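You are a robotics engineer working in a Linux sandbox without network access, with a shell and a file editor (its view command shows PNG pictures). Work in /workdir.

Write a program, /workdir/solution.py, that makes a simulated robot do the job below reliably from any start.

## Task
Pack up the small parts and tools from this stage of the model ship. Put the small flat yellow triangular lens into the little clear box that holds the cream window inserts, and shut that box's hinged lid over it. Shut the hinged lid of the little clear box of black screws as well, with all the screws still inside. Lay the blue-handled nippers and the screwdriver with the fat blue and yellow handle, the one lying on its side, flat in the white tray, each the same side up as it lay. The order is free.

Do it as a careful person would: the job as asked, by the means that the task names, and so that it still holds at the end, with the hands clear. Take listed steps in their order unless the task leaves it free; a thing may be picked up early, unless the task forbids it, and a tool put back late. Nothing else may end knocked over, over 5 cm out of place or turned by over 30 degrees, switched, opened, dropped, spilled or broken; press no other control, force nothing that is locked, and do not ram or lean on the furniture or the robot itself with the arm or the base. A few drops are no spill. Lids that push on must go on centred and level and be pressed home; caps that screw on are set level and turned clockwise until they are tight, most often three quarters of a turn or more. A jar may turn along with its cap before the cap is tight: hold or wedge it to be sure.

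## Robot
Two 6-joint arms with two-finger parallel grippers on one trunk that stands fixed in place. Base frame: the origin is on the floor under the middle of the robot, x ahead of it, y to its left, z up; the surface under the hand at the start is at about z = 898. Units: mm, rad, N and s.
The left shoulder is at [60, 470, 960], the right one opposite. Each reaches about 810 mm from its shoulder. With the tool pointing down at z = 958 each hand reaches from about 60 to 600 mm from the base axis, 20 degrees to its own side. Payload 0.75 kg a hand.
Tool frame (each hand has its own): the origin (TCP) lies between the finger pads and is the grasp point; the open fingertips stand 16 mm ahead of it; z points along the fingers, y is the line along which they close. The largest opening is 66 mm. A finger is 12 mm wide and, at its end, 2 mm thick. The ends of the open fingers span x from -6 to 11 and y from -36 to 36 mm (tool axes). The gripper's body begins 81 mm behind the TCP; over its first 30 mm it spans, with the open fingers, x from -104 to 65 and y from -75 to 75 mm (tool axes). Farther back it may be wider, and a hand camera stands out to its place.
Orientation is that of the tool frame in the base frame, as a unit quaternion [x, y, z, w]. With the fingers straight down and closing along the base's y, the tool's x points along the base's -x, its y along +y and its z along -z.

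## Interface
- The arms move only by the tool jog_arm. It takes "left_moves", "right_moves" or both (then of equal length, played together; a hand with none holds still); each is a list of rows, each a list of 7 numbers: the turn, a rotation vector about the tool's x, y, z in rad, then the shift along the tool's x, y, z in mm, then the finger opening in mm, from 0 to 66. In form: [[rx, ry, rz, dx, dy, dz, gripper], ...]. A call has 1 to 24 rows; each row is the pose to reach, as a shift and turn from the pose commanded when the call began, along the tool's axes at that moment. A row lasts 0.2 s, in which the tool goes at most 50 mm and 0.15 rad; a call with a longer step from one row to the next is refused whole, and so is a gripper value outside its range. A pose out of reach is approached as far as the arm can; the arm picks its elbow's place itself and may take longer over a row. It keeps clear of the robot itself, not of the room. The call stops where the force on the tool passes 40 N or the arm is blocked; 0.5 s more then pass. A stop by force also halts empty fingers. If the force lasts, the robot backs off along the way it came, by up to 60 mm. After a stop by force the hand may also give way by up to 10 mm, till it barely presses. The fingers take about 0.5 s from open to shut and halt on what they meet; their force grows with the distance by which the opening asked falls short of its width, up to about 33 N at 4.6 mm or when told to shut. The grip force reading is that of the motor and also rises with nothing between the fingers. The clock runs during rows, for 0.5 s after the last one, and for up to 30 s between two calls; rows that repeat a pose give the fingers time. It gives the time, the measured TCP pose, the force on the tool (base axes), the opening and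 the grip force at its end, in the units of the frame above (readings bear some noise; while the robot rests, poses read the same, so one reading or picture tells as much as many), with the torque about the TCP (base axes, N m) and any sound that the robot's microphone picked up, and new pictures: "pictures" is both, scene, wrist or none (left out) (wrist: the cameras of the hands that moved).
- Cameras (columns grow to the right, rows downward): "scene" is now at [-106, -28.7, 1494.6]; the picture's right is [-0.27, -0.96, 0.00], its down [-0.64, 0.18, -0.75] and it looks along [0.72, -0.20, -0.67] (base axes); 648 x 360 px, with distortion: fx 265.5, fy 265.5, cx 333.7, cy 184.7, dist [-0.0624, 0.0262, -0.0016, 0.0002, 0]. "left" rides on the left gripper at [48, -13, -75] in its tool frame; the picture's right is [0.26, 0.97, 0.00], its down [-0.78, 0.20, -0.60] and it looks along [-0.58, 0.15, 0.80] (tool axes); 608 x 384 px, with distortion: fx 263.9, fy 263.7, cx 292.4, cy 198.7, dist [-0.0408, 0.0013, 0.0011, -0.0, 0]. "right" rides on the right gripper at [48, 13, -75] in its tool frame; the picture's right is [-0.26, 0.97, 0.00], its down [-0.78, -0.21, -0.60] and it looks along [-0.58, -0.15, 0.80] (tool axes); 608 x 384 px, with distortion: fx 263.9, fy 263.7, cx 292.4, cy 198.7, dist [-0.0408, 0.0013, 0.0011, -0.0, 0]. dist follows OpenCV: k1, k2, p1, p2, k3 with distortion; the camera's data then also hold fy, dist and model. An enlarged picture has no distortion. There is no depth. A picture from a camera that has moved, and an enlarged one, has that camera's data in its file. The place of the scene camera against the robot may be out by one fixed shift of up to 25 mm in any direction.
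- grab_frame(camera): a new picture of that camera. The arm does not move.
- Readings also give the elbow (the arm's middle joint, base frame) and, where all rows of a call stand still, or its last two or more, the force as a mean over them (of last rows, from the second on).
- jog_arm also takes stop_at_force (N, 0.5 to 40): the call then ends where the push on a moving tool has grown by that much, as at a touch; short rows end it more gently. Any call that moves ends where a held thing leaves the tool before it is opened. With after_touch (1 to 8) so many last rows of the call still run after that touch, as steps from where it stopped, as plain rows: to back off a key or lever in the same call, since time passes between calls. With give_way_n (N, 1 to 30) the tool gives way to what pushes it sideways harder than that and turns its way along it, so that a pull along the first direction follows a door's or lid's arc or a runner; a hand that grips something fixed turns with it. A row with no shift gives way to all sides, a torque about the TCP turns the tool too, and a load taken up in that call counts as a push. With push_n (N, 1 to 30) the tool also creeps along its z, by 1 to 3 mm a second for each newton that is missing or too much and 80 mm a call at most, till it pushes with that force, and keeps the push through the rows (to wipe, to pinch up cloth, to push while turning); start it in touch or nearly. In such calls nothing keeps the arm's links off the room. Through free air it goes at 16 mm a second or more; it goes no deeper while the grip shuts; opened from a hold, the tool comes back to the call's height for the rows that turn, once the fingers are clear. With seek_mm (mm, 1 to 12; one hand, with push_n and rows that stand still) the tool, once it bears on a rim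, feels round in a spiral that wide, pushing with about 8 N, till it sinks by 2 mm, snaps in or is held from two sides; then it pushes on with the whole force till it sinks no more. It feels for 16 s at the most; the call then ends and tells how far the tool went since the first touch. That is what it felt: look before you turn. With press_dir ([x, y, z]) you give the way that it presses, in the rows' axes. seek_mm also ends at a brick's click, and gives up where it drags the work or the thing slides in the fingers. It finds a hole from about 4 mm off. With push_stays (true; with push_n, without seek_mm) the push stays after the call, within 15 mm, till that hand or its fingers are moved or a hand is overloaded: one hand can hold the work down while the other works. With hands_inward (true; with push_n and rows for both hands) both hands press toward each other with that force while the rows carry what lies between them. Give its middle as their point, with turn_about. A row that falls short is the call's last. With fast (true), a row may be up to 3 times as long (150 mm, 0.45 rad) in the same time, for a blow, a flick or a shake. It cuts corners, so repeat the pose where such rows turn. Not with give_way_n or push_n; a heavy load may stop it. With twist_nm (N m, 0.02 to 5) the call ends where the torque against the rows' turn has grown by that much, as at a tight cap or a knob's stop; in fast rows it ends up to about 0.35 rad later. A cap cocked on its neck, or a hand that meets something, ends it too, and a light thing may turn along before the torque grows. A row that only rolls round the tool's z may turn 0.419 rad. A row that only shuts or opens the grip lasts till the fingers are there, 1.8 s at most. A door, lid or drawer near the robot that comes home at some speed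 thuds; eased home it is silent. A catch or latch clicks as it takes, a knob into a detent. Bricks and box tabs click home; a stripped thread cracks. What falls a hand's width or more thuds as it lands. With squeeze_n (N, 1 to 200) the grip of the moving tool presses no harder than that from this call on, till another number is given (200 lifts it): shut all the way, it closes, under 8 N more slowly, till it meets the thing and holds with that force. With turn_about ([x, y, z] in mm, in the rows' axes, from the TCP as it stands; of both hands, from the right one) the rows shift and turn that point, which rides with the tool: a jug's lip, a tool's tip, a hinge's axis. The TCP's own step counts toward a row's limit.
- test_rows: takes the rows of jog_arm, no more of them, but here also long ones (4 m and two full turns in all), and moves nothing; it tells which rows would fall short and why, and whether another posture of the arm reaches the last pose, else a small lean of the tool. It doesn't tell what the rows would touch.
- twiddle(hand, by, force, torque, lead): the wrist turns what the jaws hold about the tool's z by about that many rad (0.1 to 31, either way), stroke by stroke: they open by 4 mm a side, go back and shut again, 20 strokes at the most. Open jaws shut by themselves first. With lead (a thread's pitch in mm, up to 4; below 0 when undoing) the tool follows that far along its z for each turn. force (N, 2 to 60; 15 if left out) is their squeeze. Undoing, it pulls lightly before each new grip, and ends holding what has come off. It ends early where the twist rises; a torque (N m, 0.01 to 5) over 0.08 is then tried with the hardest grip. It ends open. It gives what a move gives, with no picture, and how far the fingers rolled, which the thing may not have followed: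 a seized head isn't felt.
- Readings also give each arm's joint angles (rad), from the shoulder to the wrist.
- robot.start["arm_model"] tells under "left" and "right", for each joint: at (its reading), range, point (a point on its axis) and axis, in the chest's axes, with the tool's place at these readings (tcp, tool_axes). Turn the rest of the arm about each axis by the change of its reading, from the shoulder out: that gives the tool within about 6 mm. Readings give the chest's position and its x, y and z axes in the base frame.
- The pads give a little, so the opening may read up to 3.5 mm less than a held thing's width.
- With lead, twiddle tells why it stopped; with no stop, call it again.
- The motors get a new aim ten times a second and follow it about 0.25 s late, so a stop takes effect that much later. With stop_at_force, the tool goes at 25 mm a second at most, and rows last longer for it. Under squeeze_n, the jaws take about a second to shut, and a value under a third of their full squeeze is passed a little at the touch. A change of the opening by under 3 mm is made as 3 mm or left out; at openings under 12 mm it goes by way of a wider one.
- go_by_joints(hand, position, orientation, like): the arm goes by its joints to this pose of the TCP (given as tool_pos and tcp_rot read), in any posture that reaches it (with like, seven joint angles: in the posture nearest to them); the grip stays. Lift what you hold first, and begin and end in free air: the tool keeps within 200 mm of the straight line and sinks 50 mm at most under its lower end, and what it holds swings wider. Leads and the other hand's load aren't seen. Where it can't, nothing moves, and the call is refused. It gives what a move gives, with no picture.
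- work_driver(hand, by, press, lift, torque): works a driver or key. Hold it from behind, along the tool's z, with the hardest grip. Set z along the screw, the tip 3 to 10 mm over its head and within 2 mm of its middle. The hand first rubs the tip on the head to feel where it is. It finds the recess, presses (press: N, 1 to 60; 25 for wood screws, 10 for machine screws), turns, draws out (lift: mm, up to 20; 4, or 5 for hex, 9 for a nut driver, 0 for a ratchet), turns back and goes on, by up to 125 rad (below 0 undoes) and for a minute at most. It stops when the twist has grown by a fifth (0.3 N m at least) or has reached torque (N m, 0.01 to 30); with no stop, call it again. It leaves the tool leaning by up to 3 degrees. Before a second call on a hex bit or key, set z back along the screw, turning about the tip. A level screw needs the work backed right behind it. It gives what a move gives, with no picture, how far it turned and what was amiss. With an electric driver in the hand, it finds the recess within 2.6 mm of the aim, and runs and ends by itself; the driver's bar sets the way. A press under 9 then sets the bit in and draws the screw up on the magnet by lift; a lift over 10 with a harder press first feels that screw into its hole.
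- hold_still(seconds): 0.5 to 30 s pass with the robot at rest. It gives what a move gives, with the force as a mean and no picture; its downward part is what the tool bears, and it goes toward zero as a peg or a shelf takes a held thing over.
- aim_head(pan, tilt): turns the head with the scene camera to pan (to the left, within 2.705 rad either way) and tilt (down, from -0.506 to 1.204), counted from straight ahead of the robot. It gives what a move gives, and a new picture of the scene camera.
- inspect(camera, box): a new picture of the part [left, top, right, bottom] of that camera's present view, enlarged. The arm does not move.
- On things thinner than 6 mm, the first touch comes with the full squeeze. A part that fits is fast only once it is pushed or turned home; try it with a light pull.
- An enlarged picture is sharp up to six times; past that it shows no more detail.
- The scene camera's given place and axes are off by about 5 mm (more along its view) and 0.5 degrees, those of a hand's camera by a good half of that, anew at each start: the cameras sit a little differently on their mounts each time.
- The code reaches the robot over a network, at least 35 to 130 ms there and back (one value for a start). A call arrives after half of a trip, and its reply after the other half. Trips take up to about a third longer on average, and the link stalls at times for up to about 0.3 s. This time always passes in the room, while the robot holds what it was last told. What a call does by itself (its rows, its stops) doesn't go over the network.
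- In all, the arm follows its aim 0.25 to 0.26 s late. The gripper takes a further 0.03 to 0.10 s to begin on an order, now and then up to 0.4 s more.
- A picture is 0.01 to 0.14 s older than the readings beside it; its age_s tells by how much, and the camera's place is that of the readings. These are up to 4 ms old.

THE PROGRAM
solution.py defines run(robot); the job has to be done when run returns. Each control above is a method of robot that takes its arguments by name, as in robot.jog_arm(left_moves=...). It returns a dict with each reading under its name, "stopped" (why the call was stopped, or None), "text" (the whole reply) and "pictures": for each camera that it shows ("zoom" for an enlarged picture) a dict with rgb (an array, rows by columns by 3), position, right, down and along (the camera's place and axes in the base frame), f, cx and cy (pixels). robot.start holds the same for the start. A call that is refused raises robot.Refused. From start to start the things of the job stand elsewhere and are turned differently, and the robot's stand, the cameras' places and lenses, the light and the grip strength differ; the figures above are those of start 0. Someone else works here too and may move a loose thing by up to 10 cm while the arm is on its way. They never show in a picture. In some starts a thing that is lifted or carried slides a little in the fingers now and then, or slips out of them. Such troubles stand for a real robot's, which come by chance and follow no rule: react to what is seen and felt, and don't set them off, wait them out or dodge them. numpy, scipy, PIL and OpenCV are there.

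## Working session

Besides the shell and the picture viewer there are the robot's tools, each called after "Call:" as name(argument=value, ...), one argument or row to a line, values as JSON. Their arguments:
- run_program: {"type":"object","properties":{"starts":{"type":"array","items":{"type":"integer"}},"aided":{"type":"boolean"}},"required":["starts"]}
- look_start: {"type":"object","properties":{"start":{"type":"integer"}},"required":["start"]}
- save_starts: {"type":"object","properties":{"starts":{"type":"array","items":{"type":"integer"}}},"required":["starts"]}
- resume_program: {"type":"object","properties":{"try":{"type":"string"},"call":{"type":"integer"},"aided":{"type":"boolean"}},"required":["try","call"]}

Start 0 reads:
time_s: 0.0
left_tool_pos: [275.6, 92.2, 1098.6]
left_tcp_rot: [0.0, 1.0, 0.005, -0.003]
left_force: [0.0, 0.8, -0.2]
left_wrist_torque: [-0.07, -0.02, 0.03]
left_gripper_width: 66.0
left_grip_force: 0.0
left_joint angles: [1.052, 0.3, 0.0, 1.038, 0.0, 1.817, 1.051]
left_elbow: [132.0, 343.9, 1229.1]
right_tool_pos: [267.1, -112.0, 1099.2]
right_tcp_rot: [0.0, 1.0, -0.004, -0.002]
right_force: [-0.7, -0.6, -0.3]
right_wrist_torque: [-0.06, 0.04, 0.04]
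right_gripper_width: 66.0
right_grip_force: 0.0
right_joint angles: [1.047, 0.211, 0.0, 1.166, 0.0, 1.773, 1.045]
right_elbow: [121.1, -365.0, 1241.2]
chest position: [-0.1, -0.0, 960.0]
chest axes: [[1.0, 0.0, 0.0], [0.0, 1.0, 0.0], [0.0, 0.0, 1.0]]
head pan, tilt: [-0.276, 0.73]
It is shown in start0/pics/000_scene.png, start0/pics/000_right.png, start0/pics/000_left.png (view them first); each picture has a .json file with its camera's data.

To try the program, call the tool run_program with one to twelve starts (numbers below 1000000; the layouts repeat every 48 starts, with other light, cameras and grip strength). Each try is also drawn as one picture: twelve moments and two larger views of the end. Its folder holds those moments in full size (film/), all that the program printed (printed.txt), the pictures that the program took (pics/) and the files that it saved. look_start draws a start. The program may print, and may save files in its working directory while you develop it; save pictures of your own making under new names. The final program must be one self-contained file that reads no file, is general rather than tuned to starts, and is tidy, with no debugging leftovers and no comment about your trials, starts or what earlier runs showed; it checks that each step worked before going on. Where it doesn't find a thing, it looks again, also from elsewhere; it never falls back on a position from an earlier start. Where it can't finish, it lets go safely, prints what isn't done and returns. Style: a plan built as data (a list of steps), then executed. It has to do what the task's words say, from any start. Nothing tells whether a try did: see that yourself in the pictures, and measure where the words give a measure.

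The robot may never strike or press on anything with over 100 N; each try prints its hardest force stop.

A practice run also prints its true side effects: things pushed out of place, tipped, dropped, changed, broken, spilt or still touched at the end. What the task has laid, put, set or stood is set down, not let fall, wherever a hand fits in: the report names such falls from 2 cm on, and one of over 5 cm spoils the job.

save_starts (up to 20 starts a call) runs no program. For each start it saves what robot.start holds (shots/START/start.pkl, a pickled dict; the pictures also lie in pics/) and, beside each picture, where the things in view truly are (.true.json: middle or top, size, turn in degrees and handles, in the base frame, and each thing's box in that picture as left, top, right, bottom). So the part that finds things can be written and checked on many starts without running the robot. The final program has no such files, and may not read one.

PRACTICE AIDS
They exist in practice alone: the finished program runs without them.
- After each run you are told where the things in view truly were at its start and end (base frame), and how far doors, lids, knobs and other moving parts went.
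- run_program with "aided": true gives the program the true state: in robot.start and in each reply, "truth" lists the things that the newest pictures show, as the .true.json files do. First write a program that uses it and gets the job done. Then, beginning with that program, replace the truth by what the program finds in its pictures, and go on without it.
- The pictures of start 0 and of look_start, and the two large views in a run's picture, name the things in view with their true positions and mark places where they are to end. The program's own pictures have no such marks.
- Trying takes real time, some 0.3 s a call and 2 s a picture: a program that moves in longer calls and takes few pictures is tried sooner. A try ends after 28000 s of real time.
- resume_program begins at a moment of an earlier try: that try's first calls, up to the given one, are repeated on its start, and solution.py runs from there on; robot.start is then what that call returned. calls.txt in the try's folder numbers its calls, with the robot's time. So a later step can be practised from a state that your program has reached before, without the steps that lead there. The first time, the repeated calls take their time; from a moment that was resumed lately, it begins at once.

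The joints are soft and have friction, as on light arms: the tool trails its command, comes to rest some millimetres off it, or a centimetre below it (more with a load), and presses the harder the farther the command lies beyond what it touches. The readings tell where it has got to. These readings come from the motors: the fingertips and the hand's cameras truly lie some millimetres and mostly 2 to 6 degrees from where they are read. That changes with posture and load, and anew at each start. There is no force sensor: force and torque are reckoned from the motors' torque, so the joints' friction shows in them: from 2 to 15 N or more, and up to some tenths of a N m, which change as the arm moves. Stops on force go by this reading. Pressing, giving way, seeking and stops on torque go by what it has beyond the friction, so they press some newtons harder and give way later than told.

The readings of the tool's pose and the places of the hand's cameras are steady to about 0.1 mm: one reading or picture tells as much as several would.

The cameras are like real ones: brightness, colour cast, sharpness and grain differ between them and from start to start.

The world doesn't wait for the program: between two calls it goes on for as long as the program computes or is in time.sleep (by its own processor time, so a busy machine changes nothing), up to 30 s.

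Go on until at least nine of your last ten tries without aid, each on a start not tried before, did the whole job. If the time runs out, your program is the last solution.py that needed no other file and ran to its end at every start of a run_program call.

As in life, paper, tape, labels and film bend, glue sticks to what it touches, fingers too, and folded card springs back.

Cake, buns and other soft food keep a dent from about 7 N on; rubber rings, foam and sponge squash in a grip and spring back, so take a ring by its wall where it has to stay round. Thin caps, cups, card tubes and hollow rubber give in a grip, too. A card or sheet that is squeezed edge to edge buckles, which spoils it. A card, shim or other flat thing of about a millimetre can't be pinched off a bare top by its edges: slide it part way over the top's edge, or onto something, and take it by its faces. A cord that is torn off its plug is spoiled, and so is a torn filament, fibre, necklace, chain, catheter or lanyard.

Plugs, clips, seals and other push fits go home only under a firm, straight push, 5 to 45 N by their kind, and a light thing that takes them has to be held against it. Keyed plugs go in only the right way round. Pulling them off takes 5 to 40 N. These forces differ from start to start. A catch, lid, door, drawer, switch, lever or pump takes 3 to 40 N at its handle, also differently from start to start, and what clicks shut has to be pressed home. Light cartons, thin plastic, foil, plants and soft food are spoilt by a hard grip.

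```bash
cd /workdir; ls -laR . | head -50; cat start0/pics/*.json; nproc; free -g; python3 -V; pip list 2>/dev/null
```

```text
.:
total 16
drwxr-xr-x  4 agent agent 4096 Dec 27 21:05 .
drwxr-xr-x 22 root  root  4096 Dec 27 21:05 ..
drwxr-xr-x  2 agent agent 4096 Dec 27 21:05 pics
drwxr-xr-x  3 agent agent 4096 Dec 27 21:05 start0

./pics:
total 8
drwxr-xr-x 2 agent agent 4096 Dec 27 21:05 .
drwxr-xr-x 4 agent agent 4096 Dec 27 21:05 ..

./start0:
total 12
drwxr-xr-x 3 agent agent 4096 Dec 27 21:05 .
drwxr-xr-x 4 agent agent 4096 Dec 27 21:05 ..
drwxr-xr-x 2 agent agent 4096 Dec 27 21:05 pics

./start0/pics:
total 1144
drwxr-xr-x 2 agent agent   4096 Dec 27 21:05 .
drwxr-xr-x 3 agent agent   4096 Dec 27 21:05 ..
-rw-r--r-- 1 agent agent    270 Jan  1  1970 000_left.json
-rw-r--r-- 1 agent agent 370011 Jan  1  1970 000_left.png
-rw-r--r-- 1 agent agent    273 Jan  1  1970 000_right.json
-rw-r--r-- 1 agent agent 389744 Jan  1  1970 000_right.png
-rw-r--r-- 1 agent agent    275 Jan  1  1970 000_scene.json
-rw-r--r-- 1 agent agent 382409 Jan  1  1970 000_scene.png
{"position": [227.4, 78.3, 1174.1], "right": [-0.2547, 0.9669, 0.0139], "down": [0.7797, 0.1969, 0.5944], "along": [0.572, 0.1623, -0.8041], "f": 263.9, "cx": 292.4, "cy": 198.7, "fy": 263.7, "dist": [-0.0408, 0.0013, 0.0011, -0.0, 0], "model": "radial", "age_s": 0.044}{"position": [218.8, -98.9, 1173.7], "right": [0.2564, 0.9666, -0.006], "down": [0.7779, -0.2027, 0.5948], "along": [0.5737, -0.1573, -0.8038], "f": 263.9, "cx": 292.4, "cy": 198.7, "fy": 263.7, "dist": [-0.0408, 0.0013, 0.0011, -0.0, 0], "model": "radial", "age_s": 0.032}{"position": [-106.0, -28.7, 1494.6], "right": [-0.2731, -0.962, 0.0], "down": [-0.6412, 0.182, -0.7455], "along": [0.7171, -0.2036, -0.6665], "f": 265.5, "cx": 333.7, "cy": 184.7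, "fy": 265.5, "dist": [-0.0624, 0.0262, -0.0016, 0.0002, 0], "model": "radial", "age_s": 0.023}2
               total        used        free      shared  buff/cache   available
Mem:               3           0           3           0           0           3
Swap:              0           0           0
Python 3.13.15
```

View /workdir/start0/pics/000_scene.png

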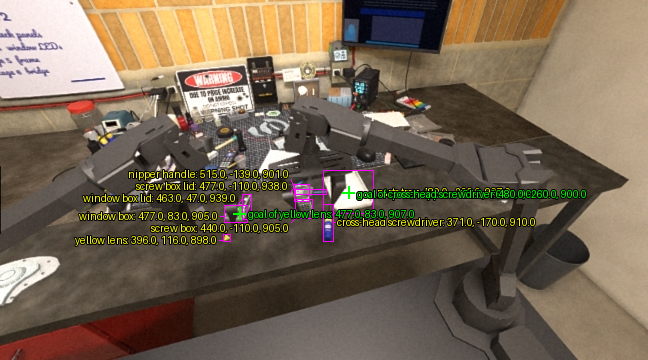

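View /workdir/start0/pics/000_right.png

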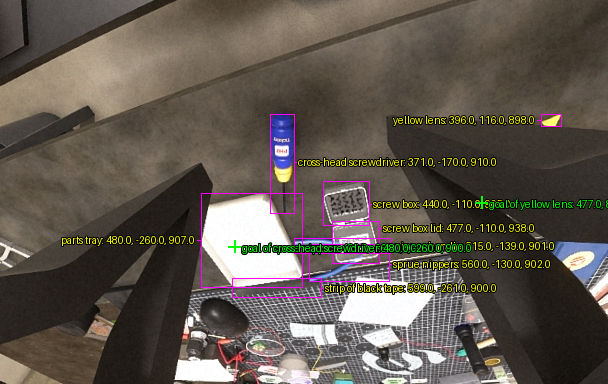

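View /workdir/start0/pics/000_left.png

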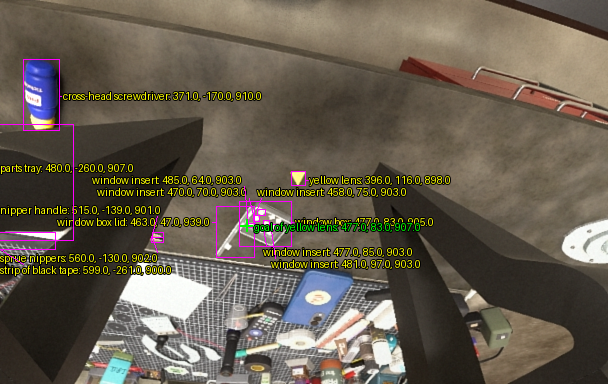

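Call:
save_starts(
  starts=[0,1,2,3,4,5,6,7,8,9,10,11,12,13,14,15,16,17,18,19],
)

```text
shots/0: start.pkl, pics/000_scene.true.json, pics/000_right.true.json, pics/000_left.true.json
shots/1: start.pkl, pics/000_scene.true.json, pics/000_right.true.json, pics/000_left.true.json
shots/2: start.pkl, pics/000_scene.true.json, pics/000_right.true.json, pics/000_left.true.json
shots/3: start.pkl, pics/000_scene.true.json, pics/000_right.true.json, pics/000_left.true.json
shots/4: start.pkl, pics/000_scene.true.json, pics/000_right.true.json, pics/000_left.true.json
shots/5: start.pkl, pics/000_scene.true.json, pics/000_right.true.json, pics/000_left.true.json
shots/6: start.pkl, pics/000_scene.true.json, pics/000_right.true.json, pics/000_left.true.json
shots/7: start.pkl, pics/000_scene.true.json, pics/000_right.true.json, pics/000_left.true.json
shots/8: start.pkl, pics/000_scene.true.json, pics/000_right.true.json, pics/000_left.true.json
shots/9: start.pkl, pics/000_scene.true.json, pics/000_right.true.json, pics/000_left.true.json
shots/10: start.pkl, pics/000_scene.true.json, pics/000_right.true.json, pics/000_left.true.json
shots/11: start.pkl, pics/000_scene.true.json, pics/000_right.true.json, pics/000_left.true.json
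shots/12: start.pkl, pics/000_scene.true.json, pics/000_right.true.json, pics/000_left.true.json
shots/13: start.pkl, pics/000_scene.true.json, pics/000_right.true.json, pics/000_left.true.json
shots/14: start.pkl, pics/000_scene.true.json, pics/000_right.true.json, pics/000_left.true.json
shots/15: start.pkl, pics/000_scene.true.json, pics/000_right.true.json, pics/000_left.true.json
shots/16: start.pkl, pics/000_scene.true.json, pics/000_right.true.json, pics/000_left.true.json
shots/17: start.pkl, pics/000_scene.true.json, pics/000_right.true.json, pics/000_left.true.json
shots/18: start.pkl, pics/000_scene.true.json, pics/000_right.true.json, pics/000_left.true.json
shots/19: start.pkl, pics/000_scene.true.json, pics/000_right.true.json, pics/000_left.true.json
```

```bash
cd /workdir; python3 -c "
import numpy, scipy, PIL, cv2
print(numpy.__version__, scipy.__version__, PIL.__version__, cv2.__version__)
import pkgutil
print([m.name for m in pkgutil.iter_modules() if not m.name.startswith('_')][:400])
"; which gcc g++ cc; lscpu | head -30
```

```text
2.3.5 1.16.1 12.3.0 4.12.0
['cv2', 'robot_link', 'abc', 'antigravity', 'argparse', 'ast', 'asyncio', 'base64', 'bdb', 'bisect', 'bz2', 'cProfile', 'calendar', 'cmd', 'code', 'codecs', 'codeop', 'collections', 'colorsys', 'compileall', 'concurrent', 'configparser', 'contextlib', 'contextvars', 'copy', 'copyreg', 'csv', 'ctypes', 'curses', 'dataclasses', 'datetime', 'dbm', 'decimal', 'difflib', 'dis', 'doctest', 'email', 'encodings', 'ensurepip', 'enum', 'filecmp', 'fileinput', 'fnmatch', 'fractions', 'ftplib', 'functools', 'genericpath', 'getopt', 'getpass', 'gettext', 'glob', 'graphlib', 'gzip', 'hashlib', 'heapq', 'hmac', 'html', 'http', 'idlelib', 'imaplib', 'importlib', 'inspect', 'io', 'ipaddress', 'json', 'keyword',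 'linecache', 'locale', 'logging', 'lzma', 'mailbox', 'mimetypes', 'modulefinder', 'multiprocessing', 'netrc', 'ntpath', 'nturl2path', 'numbers', 'opcode', 'operator', 'optparse', 'os', 'pathlib', 'pdb', 'pickle', 'pickletools', 'pkgutil', 'platform', 'plistlib', 'poplib', 'posixpath', 'pprint', 'profile', 'pstats', 'pty', 'py_compile', 'pyclbr', 'pydoc', 'pydoc_data', 'queue', 'quopri', 'random', 're', 'reprlib', 'rlcompleter', 'runpy', 'sched', 'secrets', 'selectors', 'shelve', 'shlex', 'shutil', 'signal', 'site', 'smtplib', 'socket', 'socketserver', 'sqlite3', 'sre_compile', 'sre_constants', 'sre_parse', 'ssl', 'stat', 'statistics', 'string', 'stringprep', 'struct', 'subprocess', 'symtable', 'sysconfig', 'tabnanny', 'tarfile', 'tempfile', 'test', 'textwrap', 'this', 'threading', 'timeit', 'tkinter', 'token', 'tokenize', 'tomllib', 'trace', 'traceback', 'tracemalloc', 'tty', 'turtle', 'turtledemo', 'types', 'typing', 'unittest', 'urllib', 'uuid', 'venv', 'warnings', 'wave', 'weakref', 'webbrowser', 'wsgiref', 'xml', 'xmlrpc', 'zipapp', 'zipfile', 'zipimport', 'zoneinfo', 'array', 'binascii', 'cmath', 'fcntl', 'grp', 'math', 'mmap', 'pyexpat', 'readline', 'resource', 'select', 'syslog', 'termios', 'unicodedata', 'xxlimited', 'xxlimited_35', 'xxsubtype', 'zlib', 'OpenGL', 'PIL', 'absl', 'etils', 'fsspec', 'glfw', 'importlib_resources', 'mujoco', 'numpy', 'scipy', 'typing_extensions', 'zipp']which: no gcc in (/usr/local/sbin:/usr/local/bin:/usr/sbin:/usr/bin:/sbin:/bin)
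which: no g++ in (/usr/local/sbin:/usr/local/bin:/usr/sbin:/usr/bin:/sbin:/bin)
which: no cc in (/usr/local/sbin:/usr/local/bin:/usr/sbin:/usr/bin:/sbin:/bin)
bash: lscpu: command not found
```

Call:
save_starts(
  starts=[20,21,22,23,24,25,26,27,28,29,30,31,32,33,34,35],
)

```text
shots/20: start.pkl, pics/000_scene.true.json, pics/000_right.true.json, pics/000_left.true.json
shots/21: start.pkl, pics/000_scene.true.json, pics/000_right.true.json, pics/000_left.true.json
shots/22: start.pkl, pics/000_scene.true.json, pics/000_right.true.json, pics/000_left.true.json
shots/23: start.pkl, pics/000_scene.true.json, pics/000_right.true.json, pics/000_left.true.json
shots/24: start.pkl, pics/000_scene.true.json, pics/000_right.true.json, pics/000_left.true.json
shots/25: start.pkl, pics/000_scene.true.json, pics/000_right.true.json, pics/000_left.true.json
shots/26: start.pkl, pics/000_scene.true.json, pics/000_right.true.json, pics/000_left.true.json
shots/27: start.pkl, pics/000_scene.true.json, pics/000_right.true.json, pics/000_left.true.json
shots/28: start.pkl, pics/000_scene.true.json, pics/000_right.true.json, pics/000_left.true.json
shots/29: start.pkl, pics/000_scene.true.json, pics/000_right.true.json, pics/000_left.true.json
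shots/30: start.pkl, pics/000_scene.true.json, pics/000_right.true.json, pics/000_left.true.json
shots/31: start.pkl, pics/000_scene.true.json, pics/000_right.true.json, pics/000_left.true.json
shots/32: start.pkl, pics/000_scene.true.json, pics/000_right.true.json, pics/000_left.true.json
shots/33: start.pkl, pics/000_scene.true.json, pics/000_right.true.json, pics/000_left.true.json
shots/34: start.pkl, pics/000_scene.true.json, pics/000_right.true.json, pics/000_left.true.json
shots/35: start.pkl, pics/000_scene.true.json, pics/000_right.true.json, pics/000_left.true.json
```

```bash
cd /workdir; ls shots/0 shots/0/pics; cat shots/0/pics/000_scene.true.json; echo; cat shots/0/pics/000_right.true.json; echo;  cat shots/0/pics/000_left.true.json; python3 -c "
import pickle
d=pickle.load(open('shots/0/start.pkl','rb'))
for k,v in d.items():
    if k=='pictures':
        for c,p in v.items(): print(c,{a:(b if a!='rgb' else b.shape) for a,b in p.items()})
    else: print(k,repr(v))
"
```

```text
shots/0:
pics
start.pkl

shots/0/pics:
000_left.json
000_left.png
000_left.true.json
000_right.json
000_right.png
000_right.true.json
000_scene.json
000_scene.png
000_scene.true.json
{"time_s": 0.0, "things": [{"name": "yellow lens", "centre": [396.0, 116.0, 898.0], "size": [22.0, 17.0, 2.0], "yaw": 36.0, "tilt": 0, "foot_top_z": [897.0, 899.0], "box": [223, 234, 230, 241]}, {"name": "window box", "centre": [477.0, 83.0, 905.0], "size": [54.0, 55.0, 15.0], "yaw": 158.0, "tilt": 0, "foot_top_z": [897.0, 912.0], "box": [224, 205, 247, 222]}, {"name": "window box lid", "centre": [463.0, 47.0, 939.0], "handles": [[460.0, 41.0, 965.0]], "moves": "turns", "axis": [0.93, -0.37, 0.0], "pivot": [467.0, 57.0, 912.0], "now": 105.0, "shut_open": [0.0, 150.0], "box": [242, 194, 251, 219]}, {"name":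 "screw box lid", "centre": [477.0, -110.0, 938.0], "handles": [[482.0, -110.0, 962.0]], "moves": "turns", "axis": [0.0, 1.0, 0.0], "pivot": [466.0, -110.0, 913.0], "now": 105.0, "shut_open": [0.0, 178.0], "box": [294, 184, 309, 201]}, {"name": "sprue nippers", "centre": [560.0, -130.0, 902.0], "size": [132.0, 56.0, 10.0], "yaw": -90.0, "tilt": 2, "foot_top_z": [896.0, 909.0]}, {"name": "parts tray", "top": [480.0, -260.0, 900.0], "size": [144.0, 104.0], "yaw": 0.0}, {"name": "cross-head screwdriver", "centre": [371.0, -170.0, 910.0], "size": [24.0, 24.0, 125.0], "yaw": -17.0, "tilt": 90, "foot_top_z": [897.0, 922.0], "box": [323, 204, 333, 241]}, {"name": "screw box", "centre": [440.0, -110.0, 905.0], "size": [50.0, 51.0, 16.0], "yaw": -90.0, "tilt": 0, "foot_top_z": [897.0, 913.0], "box": [295, 199, 312, 218]}, {"name": "window insert", "centre": [458.0, 75.0, 903.0], "size": [7.0, 7.0, 3.0], "yaw": -28.0, "tilt": 0, "foot_top_z": [901.0, 904.0]}, {"name": "window insert", "centre": [470.0, 70.0, 903.0], "size": [7.0, 7.0, 3.0], "yaw": -63.0, "tilt": 0, "foot_top_z": [901.0, 904.0]}, {"name": "window insert", "centre": [477.0, 85.0, 903.0], "size": [7.0, 7.0, 3.0], "yaw": -113.0, "tilt": 0, "foot_top_z": [901.0, 904.0]}, {"name": "window insert", "centre": [481.0, 97.0, 903.0], "size": [7.0, 7.0, 3.0], "yaw": -27.0, "tilt": 0, "foot_top_z": [901.0, 904.0]}, {"name": "window insert", "centre": [485.0, 64.0, 903.0], "size": [7.0, 7.0, 3.0], "yaw": -69.0, "tilt": 0, "foot_top_z": [901.0, 904.0]}, {"name": "nipper handle", "centre": [515.0, -139.0, 901.0], "moves": "turns", "axis": [-0.03, 0.01, 1.0], "pivot": [540.0, -88.0, 901.0], "now": -0.0, "shut_open": [0.0, 16.0], "box": [295, 189, 326, 194]}, {"name": "parts tray", "centre": [480.0, -260.0, 907.0], "size": [160.0,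 120.0, 20.0], "yaw": 0.0, "tilt": 0, "foot_top_z": [897.0, 917.0], "box": [323, 170, 373, 213]}, {"name": "strip of black tape", "centre": [599.0, -261.0, 900.0], "size": [156.0, 22.0, 0.0], "yaw": -90.0, "tilt": 0, "foot_top_z": [900.0, 901.0]}]}
{"time_s": 0.0, "things": [{"name": "yellow lens", "centre": [396.0, 116.0, 898.0], "size": [22.0, 17.0, 2.0], "yaw": 36.0, "tilt": 0, "foot_top_z": [897.0, 899.0], "box": [541, 114, 561, 126]}, {"name": "window box", "centre": [477.0, 83.0, 905.0], "size": [54.0, 55.0, 15.0], "yaw": 158.0, "tilt": 0, "foot_top_z": [897.0, 912.0]}, {"name": "window box lid", "centre": [463.0, 47.0, 939.0], "handles": [[460.0, 41.0, 965.0]], "moves": "turns", "axis": [0.93, -0.37, 0.0], "pivot": [467.0, 57.0, 912.0], "now": 105.0, "shut_open": [0.0, 150.0]}, {"name": "screw box lid", "centre": [477.0, -110.0, 938.0], "handles": [[482.0, -110.0, 962.0]], "moves": "turns", "axis": [0.0, 1.0, 0.0], "pivot": [466.0, -110.0, 913.0], "now": 105.0, "shut_open": [0.0, 178.0], "box": [332, 221, 379, 263]}, {"name": "sprue nippers", "centre": [560.0, -130.0, 902.0], "size": [132.0, 56.0, 10.0], "yaw": -90.0, "tilt": 2, "foot_top_z": [896.0, 909.0], "box": [309, 244, 389, 281]}, {"name": "parts tray", "top": [480.0, -260.0, 900.0], "size": [144.0, 104.0], "yaw": 0.0}, {"name": "cross-head screwdriver", "centre": [371.0, -170.0, 910.0], "size": [24.0, 24.0, 125.0], "yaw": -17.0, "tilt": 90, "foot_top_z": [897.0, 922.0], "box": [270, 114, 294, 213]}, {"name": "screw box", "centre": [440.0, -110.0, 905.0], "size": [50.0, 51.0, 16.0], "yaw": -90.0, "tilt": 0, "foot_top_z": [897.0, 913.0], "box": [323, 181, 369, 225]}, {"name": "window insert", "centre": [458.0, 75.0, 903.0], "size": [7.0, 7.0, 3.0], "yaw": -28.0, "tilt": 0, "foot_top_z": [901.0, 904.0]}, {"name":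 "window insert", "centre": [470.0, 70.0, 903.0], "size": [7.0, 7.0, 3.0], "yaw": -63.0, "tilt": 0, "foot_top_z": [901.0, 904.0]}, {"name": "window insert", "centre": [477.0, 85.0, 903.0], "size": [7.0, 7.0, 3.0], "yaw": -113.0, "tilt": 0, "foot_top_z": [901.0, 904.0]}, {"name": "window insert", "centre": [481.0, 97.0, 903.0], "size": [7.0, 7.0, 3.0], "yaw": -27.0, "tilt": 0, "foot_top_z": [901.0, 904.0]}, {"name": "window insert", "centre": [485.0, 64.0, 903.0], "size": [7.0, 7.0, 3.0], "yaw": -69.0, "tilt": 0, "foot_top_z": [901.0, 904.0]}, {"name": "nipper handle", "centre": [515.0, -139.0, 901.0], "moves": "turns", "axis": [-0.03, 0.01, 1.0], "pivot": [540.0, -88.0, 901.0], "now": -0.0, "shut_open": [0.0, 16.0], "box": [294, 238, 390, 253]}, {"name": "parts tray", "centre": [480.0, -260.0, 907.0], "size": [160.0, 120.0, 20.0], "yaw": 0.0, "tilt": 0, "foot_top_z": [897.0, 917.0], "box": [201, 193, 302, 287]}, {"name": "strip of black tape", "centre": [599.0, -261.0, 900.0], "size": [156.0, 22.0, 0.0], "yaw": -90.0, "tilt": 0, "foot_top_z": [900.0, 901.0], "box": [232, 278, 321, 297]}]}
{"time_s": 0.0, "things": [{"name": "yellow lens", "centre": [396.0, 116.0, 898.0], "size": [22.0, 17.0, 2.0], "yaw": 36.0, "tilt": 0, "foot_top_z": [897.0, 899.0], "box": [291, 171, 305, 185]}, {"name": "window box", "centre": [477.0, 83.0, 905.0], "size": [54.0, 55.0, 15.0], "yaw": 158.0, "tilt": 0, "foot_top_z": [897.0, 912.0], "box": [239, 201, 291, 246]}, {"name": "window box lid", "centre": [463.0, 47.0, 939.0], "handles": [[460.0, 41.0, 965.0]], "moves": "turns", "axis": [0.93, -0.37, 0.0], "pivot": [467.0, 57.0, 912.0], "now": 105.0, "shut_open": [0.0, 150.0], "box": [216, 206, 254, 257]}, {"name": "screw box lid", "centre": [477.0, -110.0, 938.0], "handles": [[482.0, -110.0, 962.0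]], "moves": "turns", "axis": [0.0, 1.0, 0.0], "pivot": [466.0, -110.0, 913.0], "now": 105.0, "shut_open": [0.0, 178.0]}, {"name": "sprue nippers", "centre": [560.0, -130.0, 902.0], "size": [132.0, 56.0, 10.0], "yaw": -90.0, "tilt": 2, "foot_top_z": [896.0, 909.0], "box": [152, 232, 163, 237]}, {"name": "parts tray", "top": [480.0, -260.0, 900.0], "size": [144.0, 104.0], "yaw": 0.0}, {"name": "cross-head screwdriver", "centre": [371.0, -170.0, 910.0], "size": [24.0, 24.0, 125.0], "yaw": -17.0, "tilt": 90, "foot_top_z": [897.0, 922.0], "box": [23, 59, 59, 130]}, {"name": "screw box", "centre": [440.0, -110.0, 905.0], "size": [50.0, 51.0, 16.0], "yaw": -90.0, "tilt": 0, "foot_top_z": [897.0, 913.0]}, {"name": "window insert", "centre": [458.0, 75.0, 903.0], "size": [7.0, 7.0, 3.0], "yaw": -28.0, "tilt": 0, "foot_top_z": [901.0, 904.0], "box": [257, 209, 265, 215]}, {"name": "window insert", "centre": [470.0, 70.0, 903.0], "size": [7.0, 7.0, 3.0], "yaw": -63.0, "tilt": 0, "foot_top_z": [901.0, 904.0], "box": [253, 215, 259, 221]}, {"name": "window insert", "centre": [477.0, 85.0, 903.0], "size": [7.0, 7.0, 3.0], "yaw": -113.0, "tilt": 0, "foot_top_z": [901.0, 904.0], "box": [263, 220, 269, 226]}, {"name": "window insert", "centre": [481.0, 97.0, 903.0], "size": [7.0, 7.0, 3.0], "yaw": -27.0, "tilt": 0, "foot_top_z": [901.0, 904.0], "box": [271, 224, 279, 230]}, {"name": "window insert", "centre": [485.0, 64.0, 903.0], "size": [7.0, 7.0, 3.0], "yaw": -69.0, "tilt": 0, "foot_top_z": [901.0, 904.0], "box": [248, 223, 255, 227]}, {"name": "nipper handle", "centre": [515.0, -139.0, 901.0], "moves": "turns", "axis": [-0.03, 0.01, 1.0], "pivot": [540.0, -88.0, 901.0], "now": -0.0, "shut_open": [0.0, 16.0], "box": [151, 237, 163, 242]}, {"name": "parts tray", "centre": [480.0, -260.0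, 907.0], "size": [160.0, 120.0, 20.0], "yaw": 0.0, "tilt": 0, "foot_top_z": [897.0, 917.0], "box": [-34, 124, 73, 240]}, {"name": "strip of black tape", "centre": [599.0, -261.0, 900.0], "size": [156.0, 22.0, 0.0], "yaw": -90.0, "tilt": 0, "foot_top_z": [900.0, 901.0], "box": [-8, 232, 55, 249]}]}stopped None
text 'time_s: 0.0\nleft_tool_pos: [275.6, 92.2, 1098.6]\nleft_tcp_rot: [0.0, 1.0, 0.005, -0.003]\nleft_force: [0.0, 0.8, -0.2]\nleft_wrist_torque: [-0.07, -0.02, 0.03]\nleft_gripper_width: 66.0\nleft_grip_force: 0.0\nleft_joint angles: [1.052, 0.3, 0.0, 1.038, 0.0, 1.817, 1.051]\nleft_elbow: [132.0, 343.9, 1229.1]\nright_tool_pos: [267.1, -112.0, 1099.2]\nright_tcp_rot: [0.0, 1.0, -0.004, -0.002]\nright_force: [-0.7, -0.6, -0.3]\nright_wrist_torque: [-0.06, 0.04, 0.04]\nright_gripper_width: 66.0\nright_grip_force: 0.0\nright_joint angles: [1.047, 0.211, 0.0, 1.166, 0.0, 1.773, 1.045]\nright_elbow: [121.1, -365.0, 1241.2]\nchest position: [-0.1, -0.0, 960.0]\nchest axes: [[1.0, 0.0, 0.0], [0.0, 1.0, 0.0], [0.0, 0.0, 1.0]]\nhead pan, tilt: [-0.276, 0.73]'
time_s 0.0
left_tool_pos [275.6, 92.2, 1098.6]
left_tcp_rot [0.0, 1.0, 0.005, -0.003]
left_force [0.0, 0.8, -0.2]
left_wrist_torque [-0.07, -0.02, 0.03]
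left_gripper_width 66.0
left_grip_force 0.0
left_joint angles [1.052, 0.3, 0.0, 1.038, 0.0, 1.817, 1.051]
left_elbow [132.0, 343.9, 1229.1]
right_tool_pos [267.1, -112.0, 1099.2]
right_tcp_rot [0.0, 1.0, -0.004, -0.002]
right_force [-0.7, -0.6, -0.3]
right_wrist_torque [-0.06, 0.04, 0.04]
right_gripper_width 66.0
right_grip_force 0.0
right_joint angles [1.047, 0.211, 0.0, 1.166, 0.0, 1.773, 1.045]
right_elbow [121.1, -365.0, 1241.2]
chest position [-0.1, -0.0, 960.0]
chest axes [[1.0, 0.0, 0.0], [0.0, 1.0, 0.0], [0.0, 0.0, 1.0]]
head pan, tilt [-0.276, 0.73]
scene {'position': array([-106. ,  -28.7, 1494.6]), 'right': array([-0.2731, -0.962 ,  0.    ]), 'down': array([-0.6412,  0.182 , -0.7455]), 'along': array([ 0.7171, -0.2036, -0.6665]), 'f': 265.5, 'cx': 333.7, 'cy': 184.7, 'fy': 265.5, 'dist': array([-0.0624,  0.0262, -0.0016,  0.0002,  0.    ]), 'model': 'radial', 'age_s': 0.023, 'rgb': (360, 648, 3)}
right {'position': array([ 218.8,  -98.9, 1173.7]), 'right': array([ 0.2564,  0.9666, -0.006 ]), 'down': array([ 0.7779, -0.2027,  0.5948]), 'along': array([ 0.5737, -0.1573, -0.8038]), 'f': 263.9, 'cx': 292.4, 'cy': 198.7, 'fy': 263.7, 'dist': array([-0.0408,  0.0013,  0.0011, -0.    ,  0.    ]), 'model': 'radial', 'age_s': 0.032, 'rgb': (384, 608, 3)}
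left {'position': array([ 227.4,   78.3, 1174.1]), 'right': array([-0.2547,  0.9669,  0.0139]), 'down': array([0.7797, 0.1969, 0.5944]), 'along': array([ 0.572 ,  0.1623, -0.8041]), 'f': 263.9, 'cx': 292.4, 'cy': 198.7, 'fy': 263.7, 'dist': array([-0.0408,  0.0013,  0.0011, -0.    ,  0.    ]), 'model': 'radial', 'age_s': 0.044, 'rgb': (384, 608, 3)}
arm_model {'left': {'at': [1.05243, 0.29985, 0.0, 1.03777, 0.00052, 1.81654, 1.05104], 'range': [[-3.05433, 3.05433], [-1.81514, 1.22173], [0.0, 0.0], [0.03491, 3.10669], [-3.05433, 3.05433], [-1.8326, 2.19911], [-3.05433, 3.05433]], 'point': [[60.0, 470.0, -48.0], [60.0, 470.0, 0.0], [60.0, 470.0, 0.0], [132.1, 343.6, 269.0], [228.5, 174.6, 315.3], [276.7, 90.1, 338.4], [276.0, 91.2, 233.6]], 'axis': [[0.0, 0.0, -1.0], [0.8686, 0.4955, 0.0], [0.0, 0.0, 0.0], [0.8686, 0.4955, 0.0], [-0.4821, 0.8451, -0.2311], [0.8687, 0.4954, -0.0005], [0.0066, -0.0106, 0.9999]], 'slides': [False, False, False, False, False, False, False], 'tcp': [275.5, 92.2, 138.6], 'tool_axes': [[-1.0, 0.0006, 0.0058], [0.0006, 0.9999, 0.0106], [-0.0058, 0.0106, -0.9999]]}, 'right': {'at': [1.04632, 0.21084, 0.0, 1.16536, -0.00017, 1.77395, 1.04545], 'range': [[-3.05433, 3.05433], [-1.81514, 1.22173], [0.0, 0.0], [0.03491, 3.10669], [-3.05433, 3.05433], [-1.8326, 2.19911], [-3.05433, 3.05433]], 'point': [[60.0, -470.0, -48.1], [60.0, -470.0, 0.0], [60.0, -470.0, 0.0], [120.6, -365.2, 280.9], [218.8, -195.4, 319.6], [268.0, -110.5, 338.9], [267.5, -111.2, 234.2]], 'axis': [[0.0, 0.0, 1.0], [-0.8656, 0.5007, 0.0], [0.0, 0.0, 0.0], [-0.8656, 0.5007, 0.0], [0.4912, 0.8493, 0.1934], [-0.8656, 0.5007, -0.0001], [-0.0042, -0.0075, -1.0]], 'slides': [False, False, False, False, False, False, False], 'tcp': [267.2, -111.9, 139.2], 'tool_axes': [[-1.0, -0.0001, 0.0034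], [-0.0002, 1.0, -0.0075], [-0.0034, -0.0075, -1.0]]}}
```

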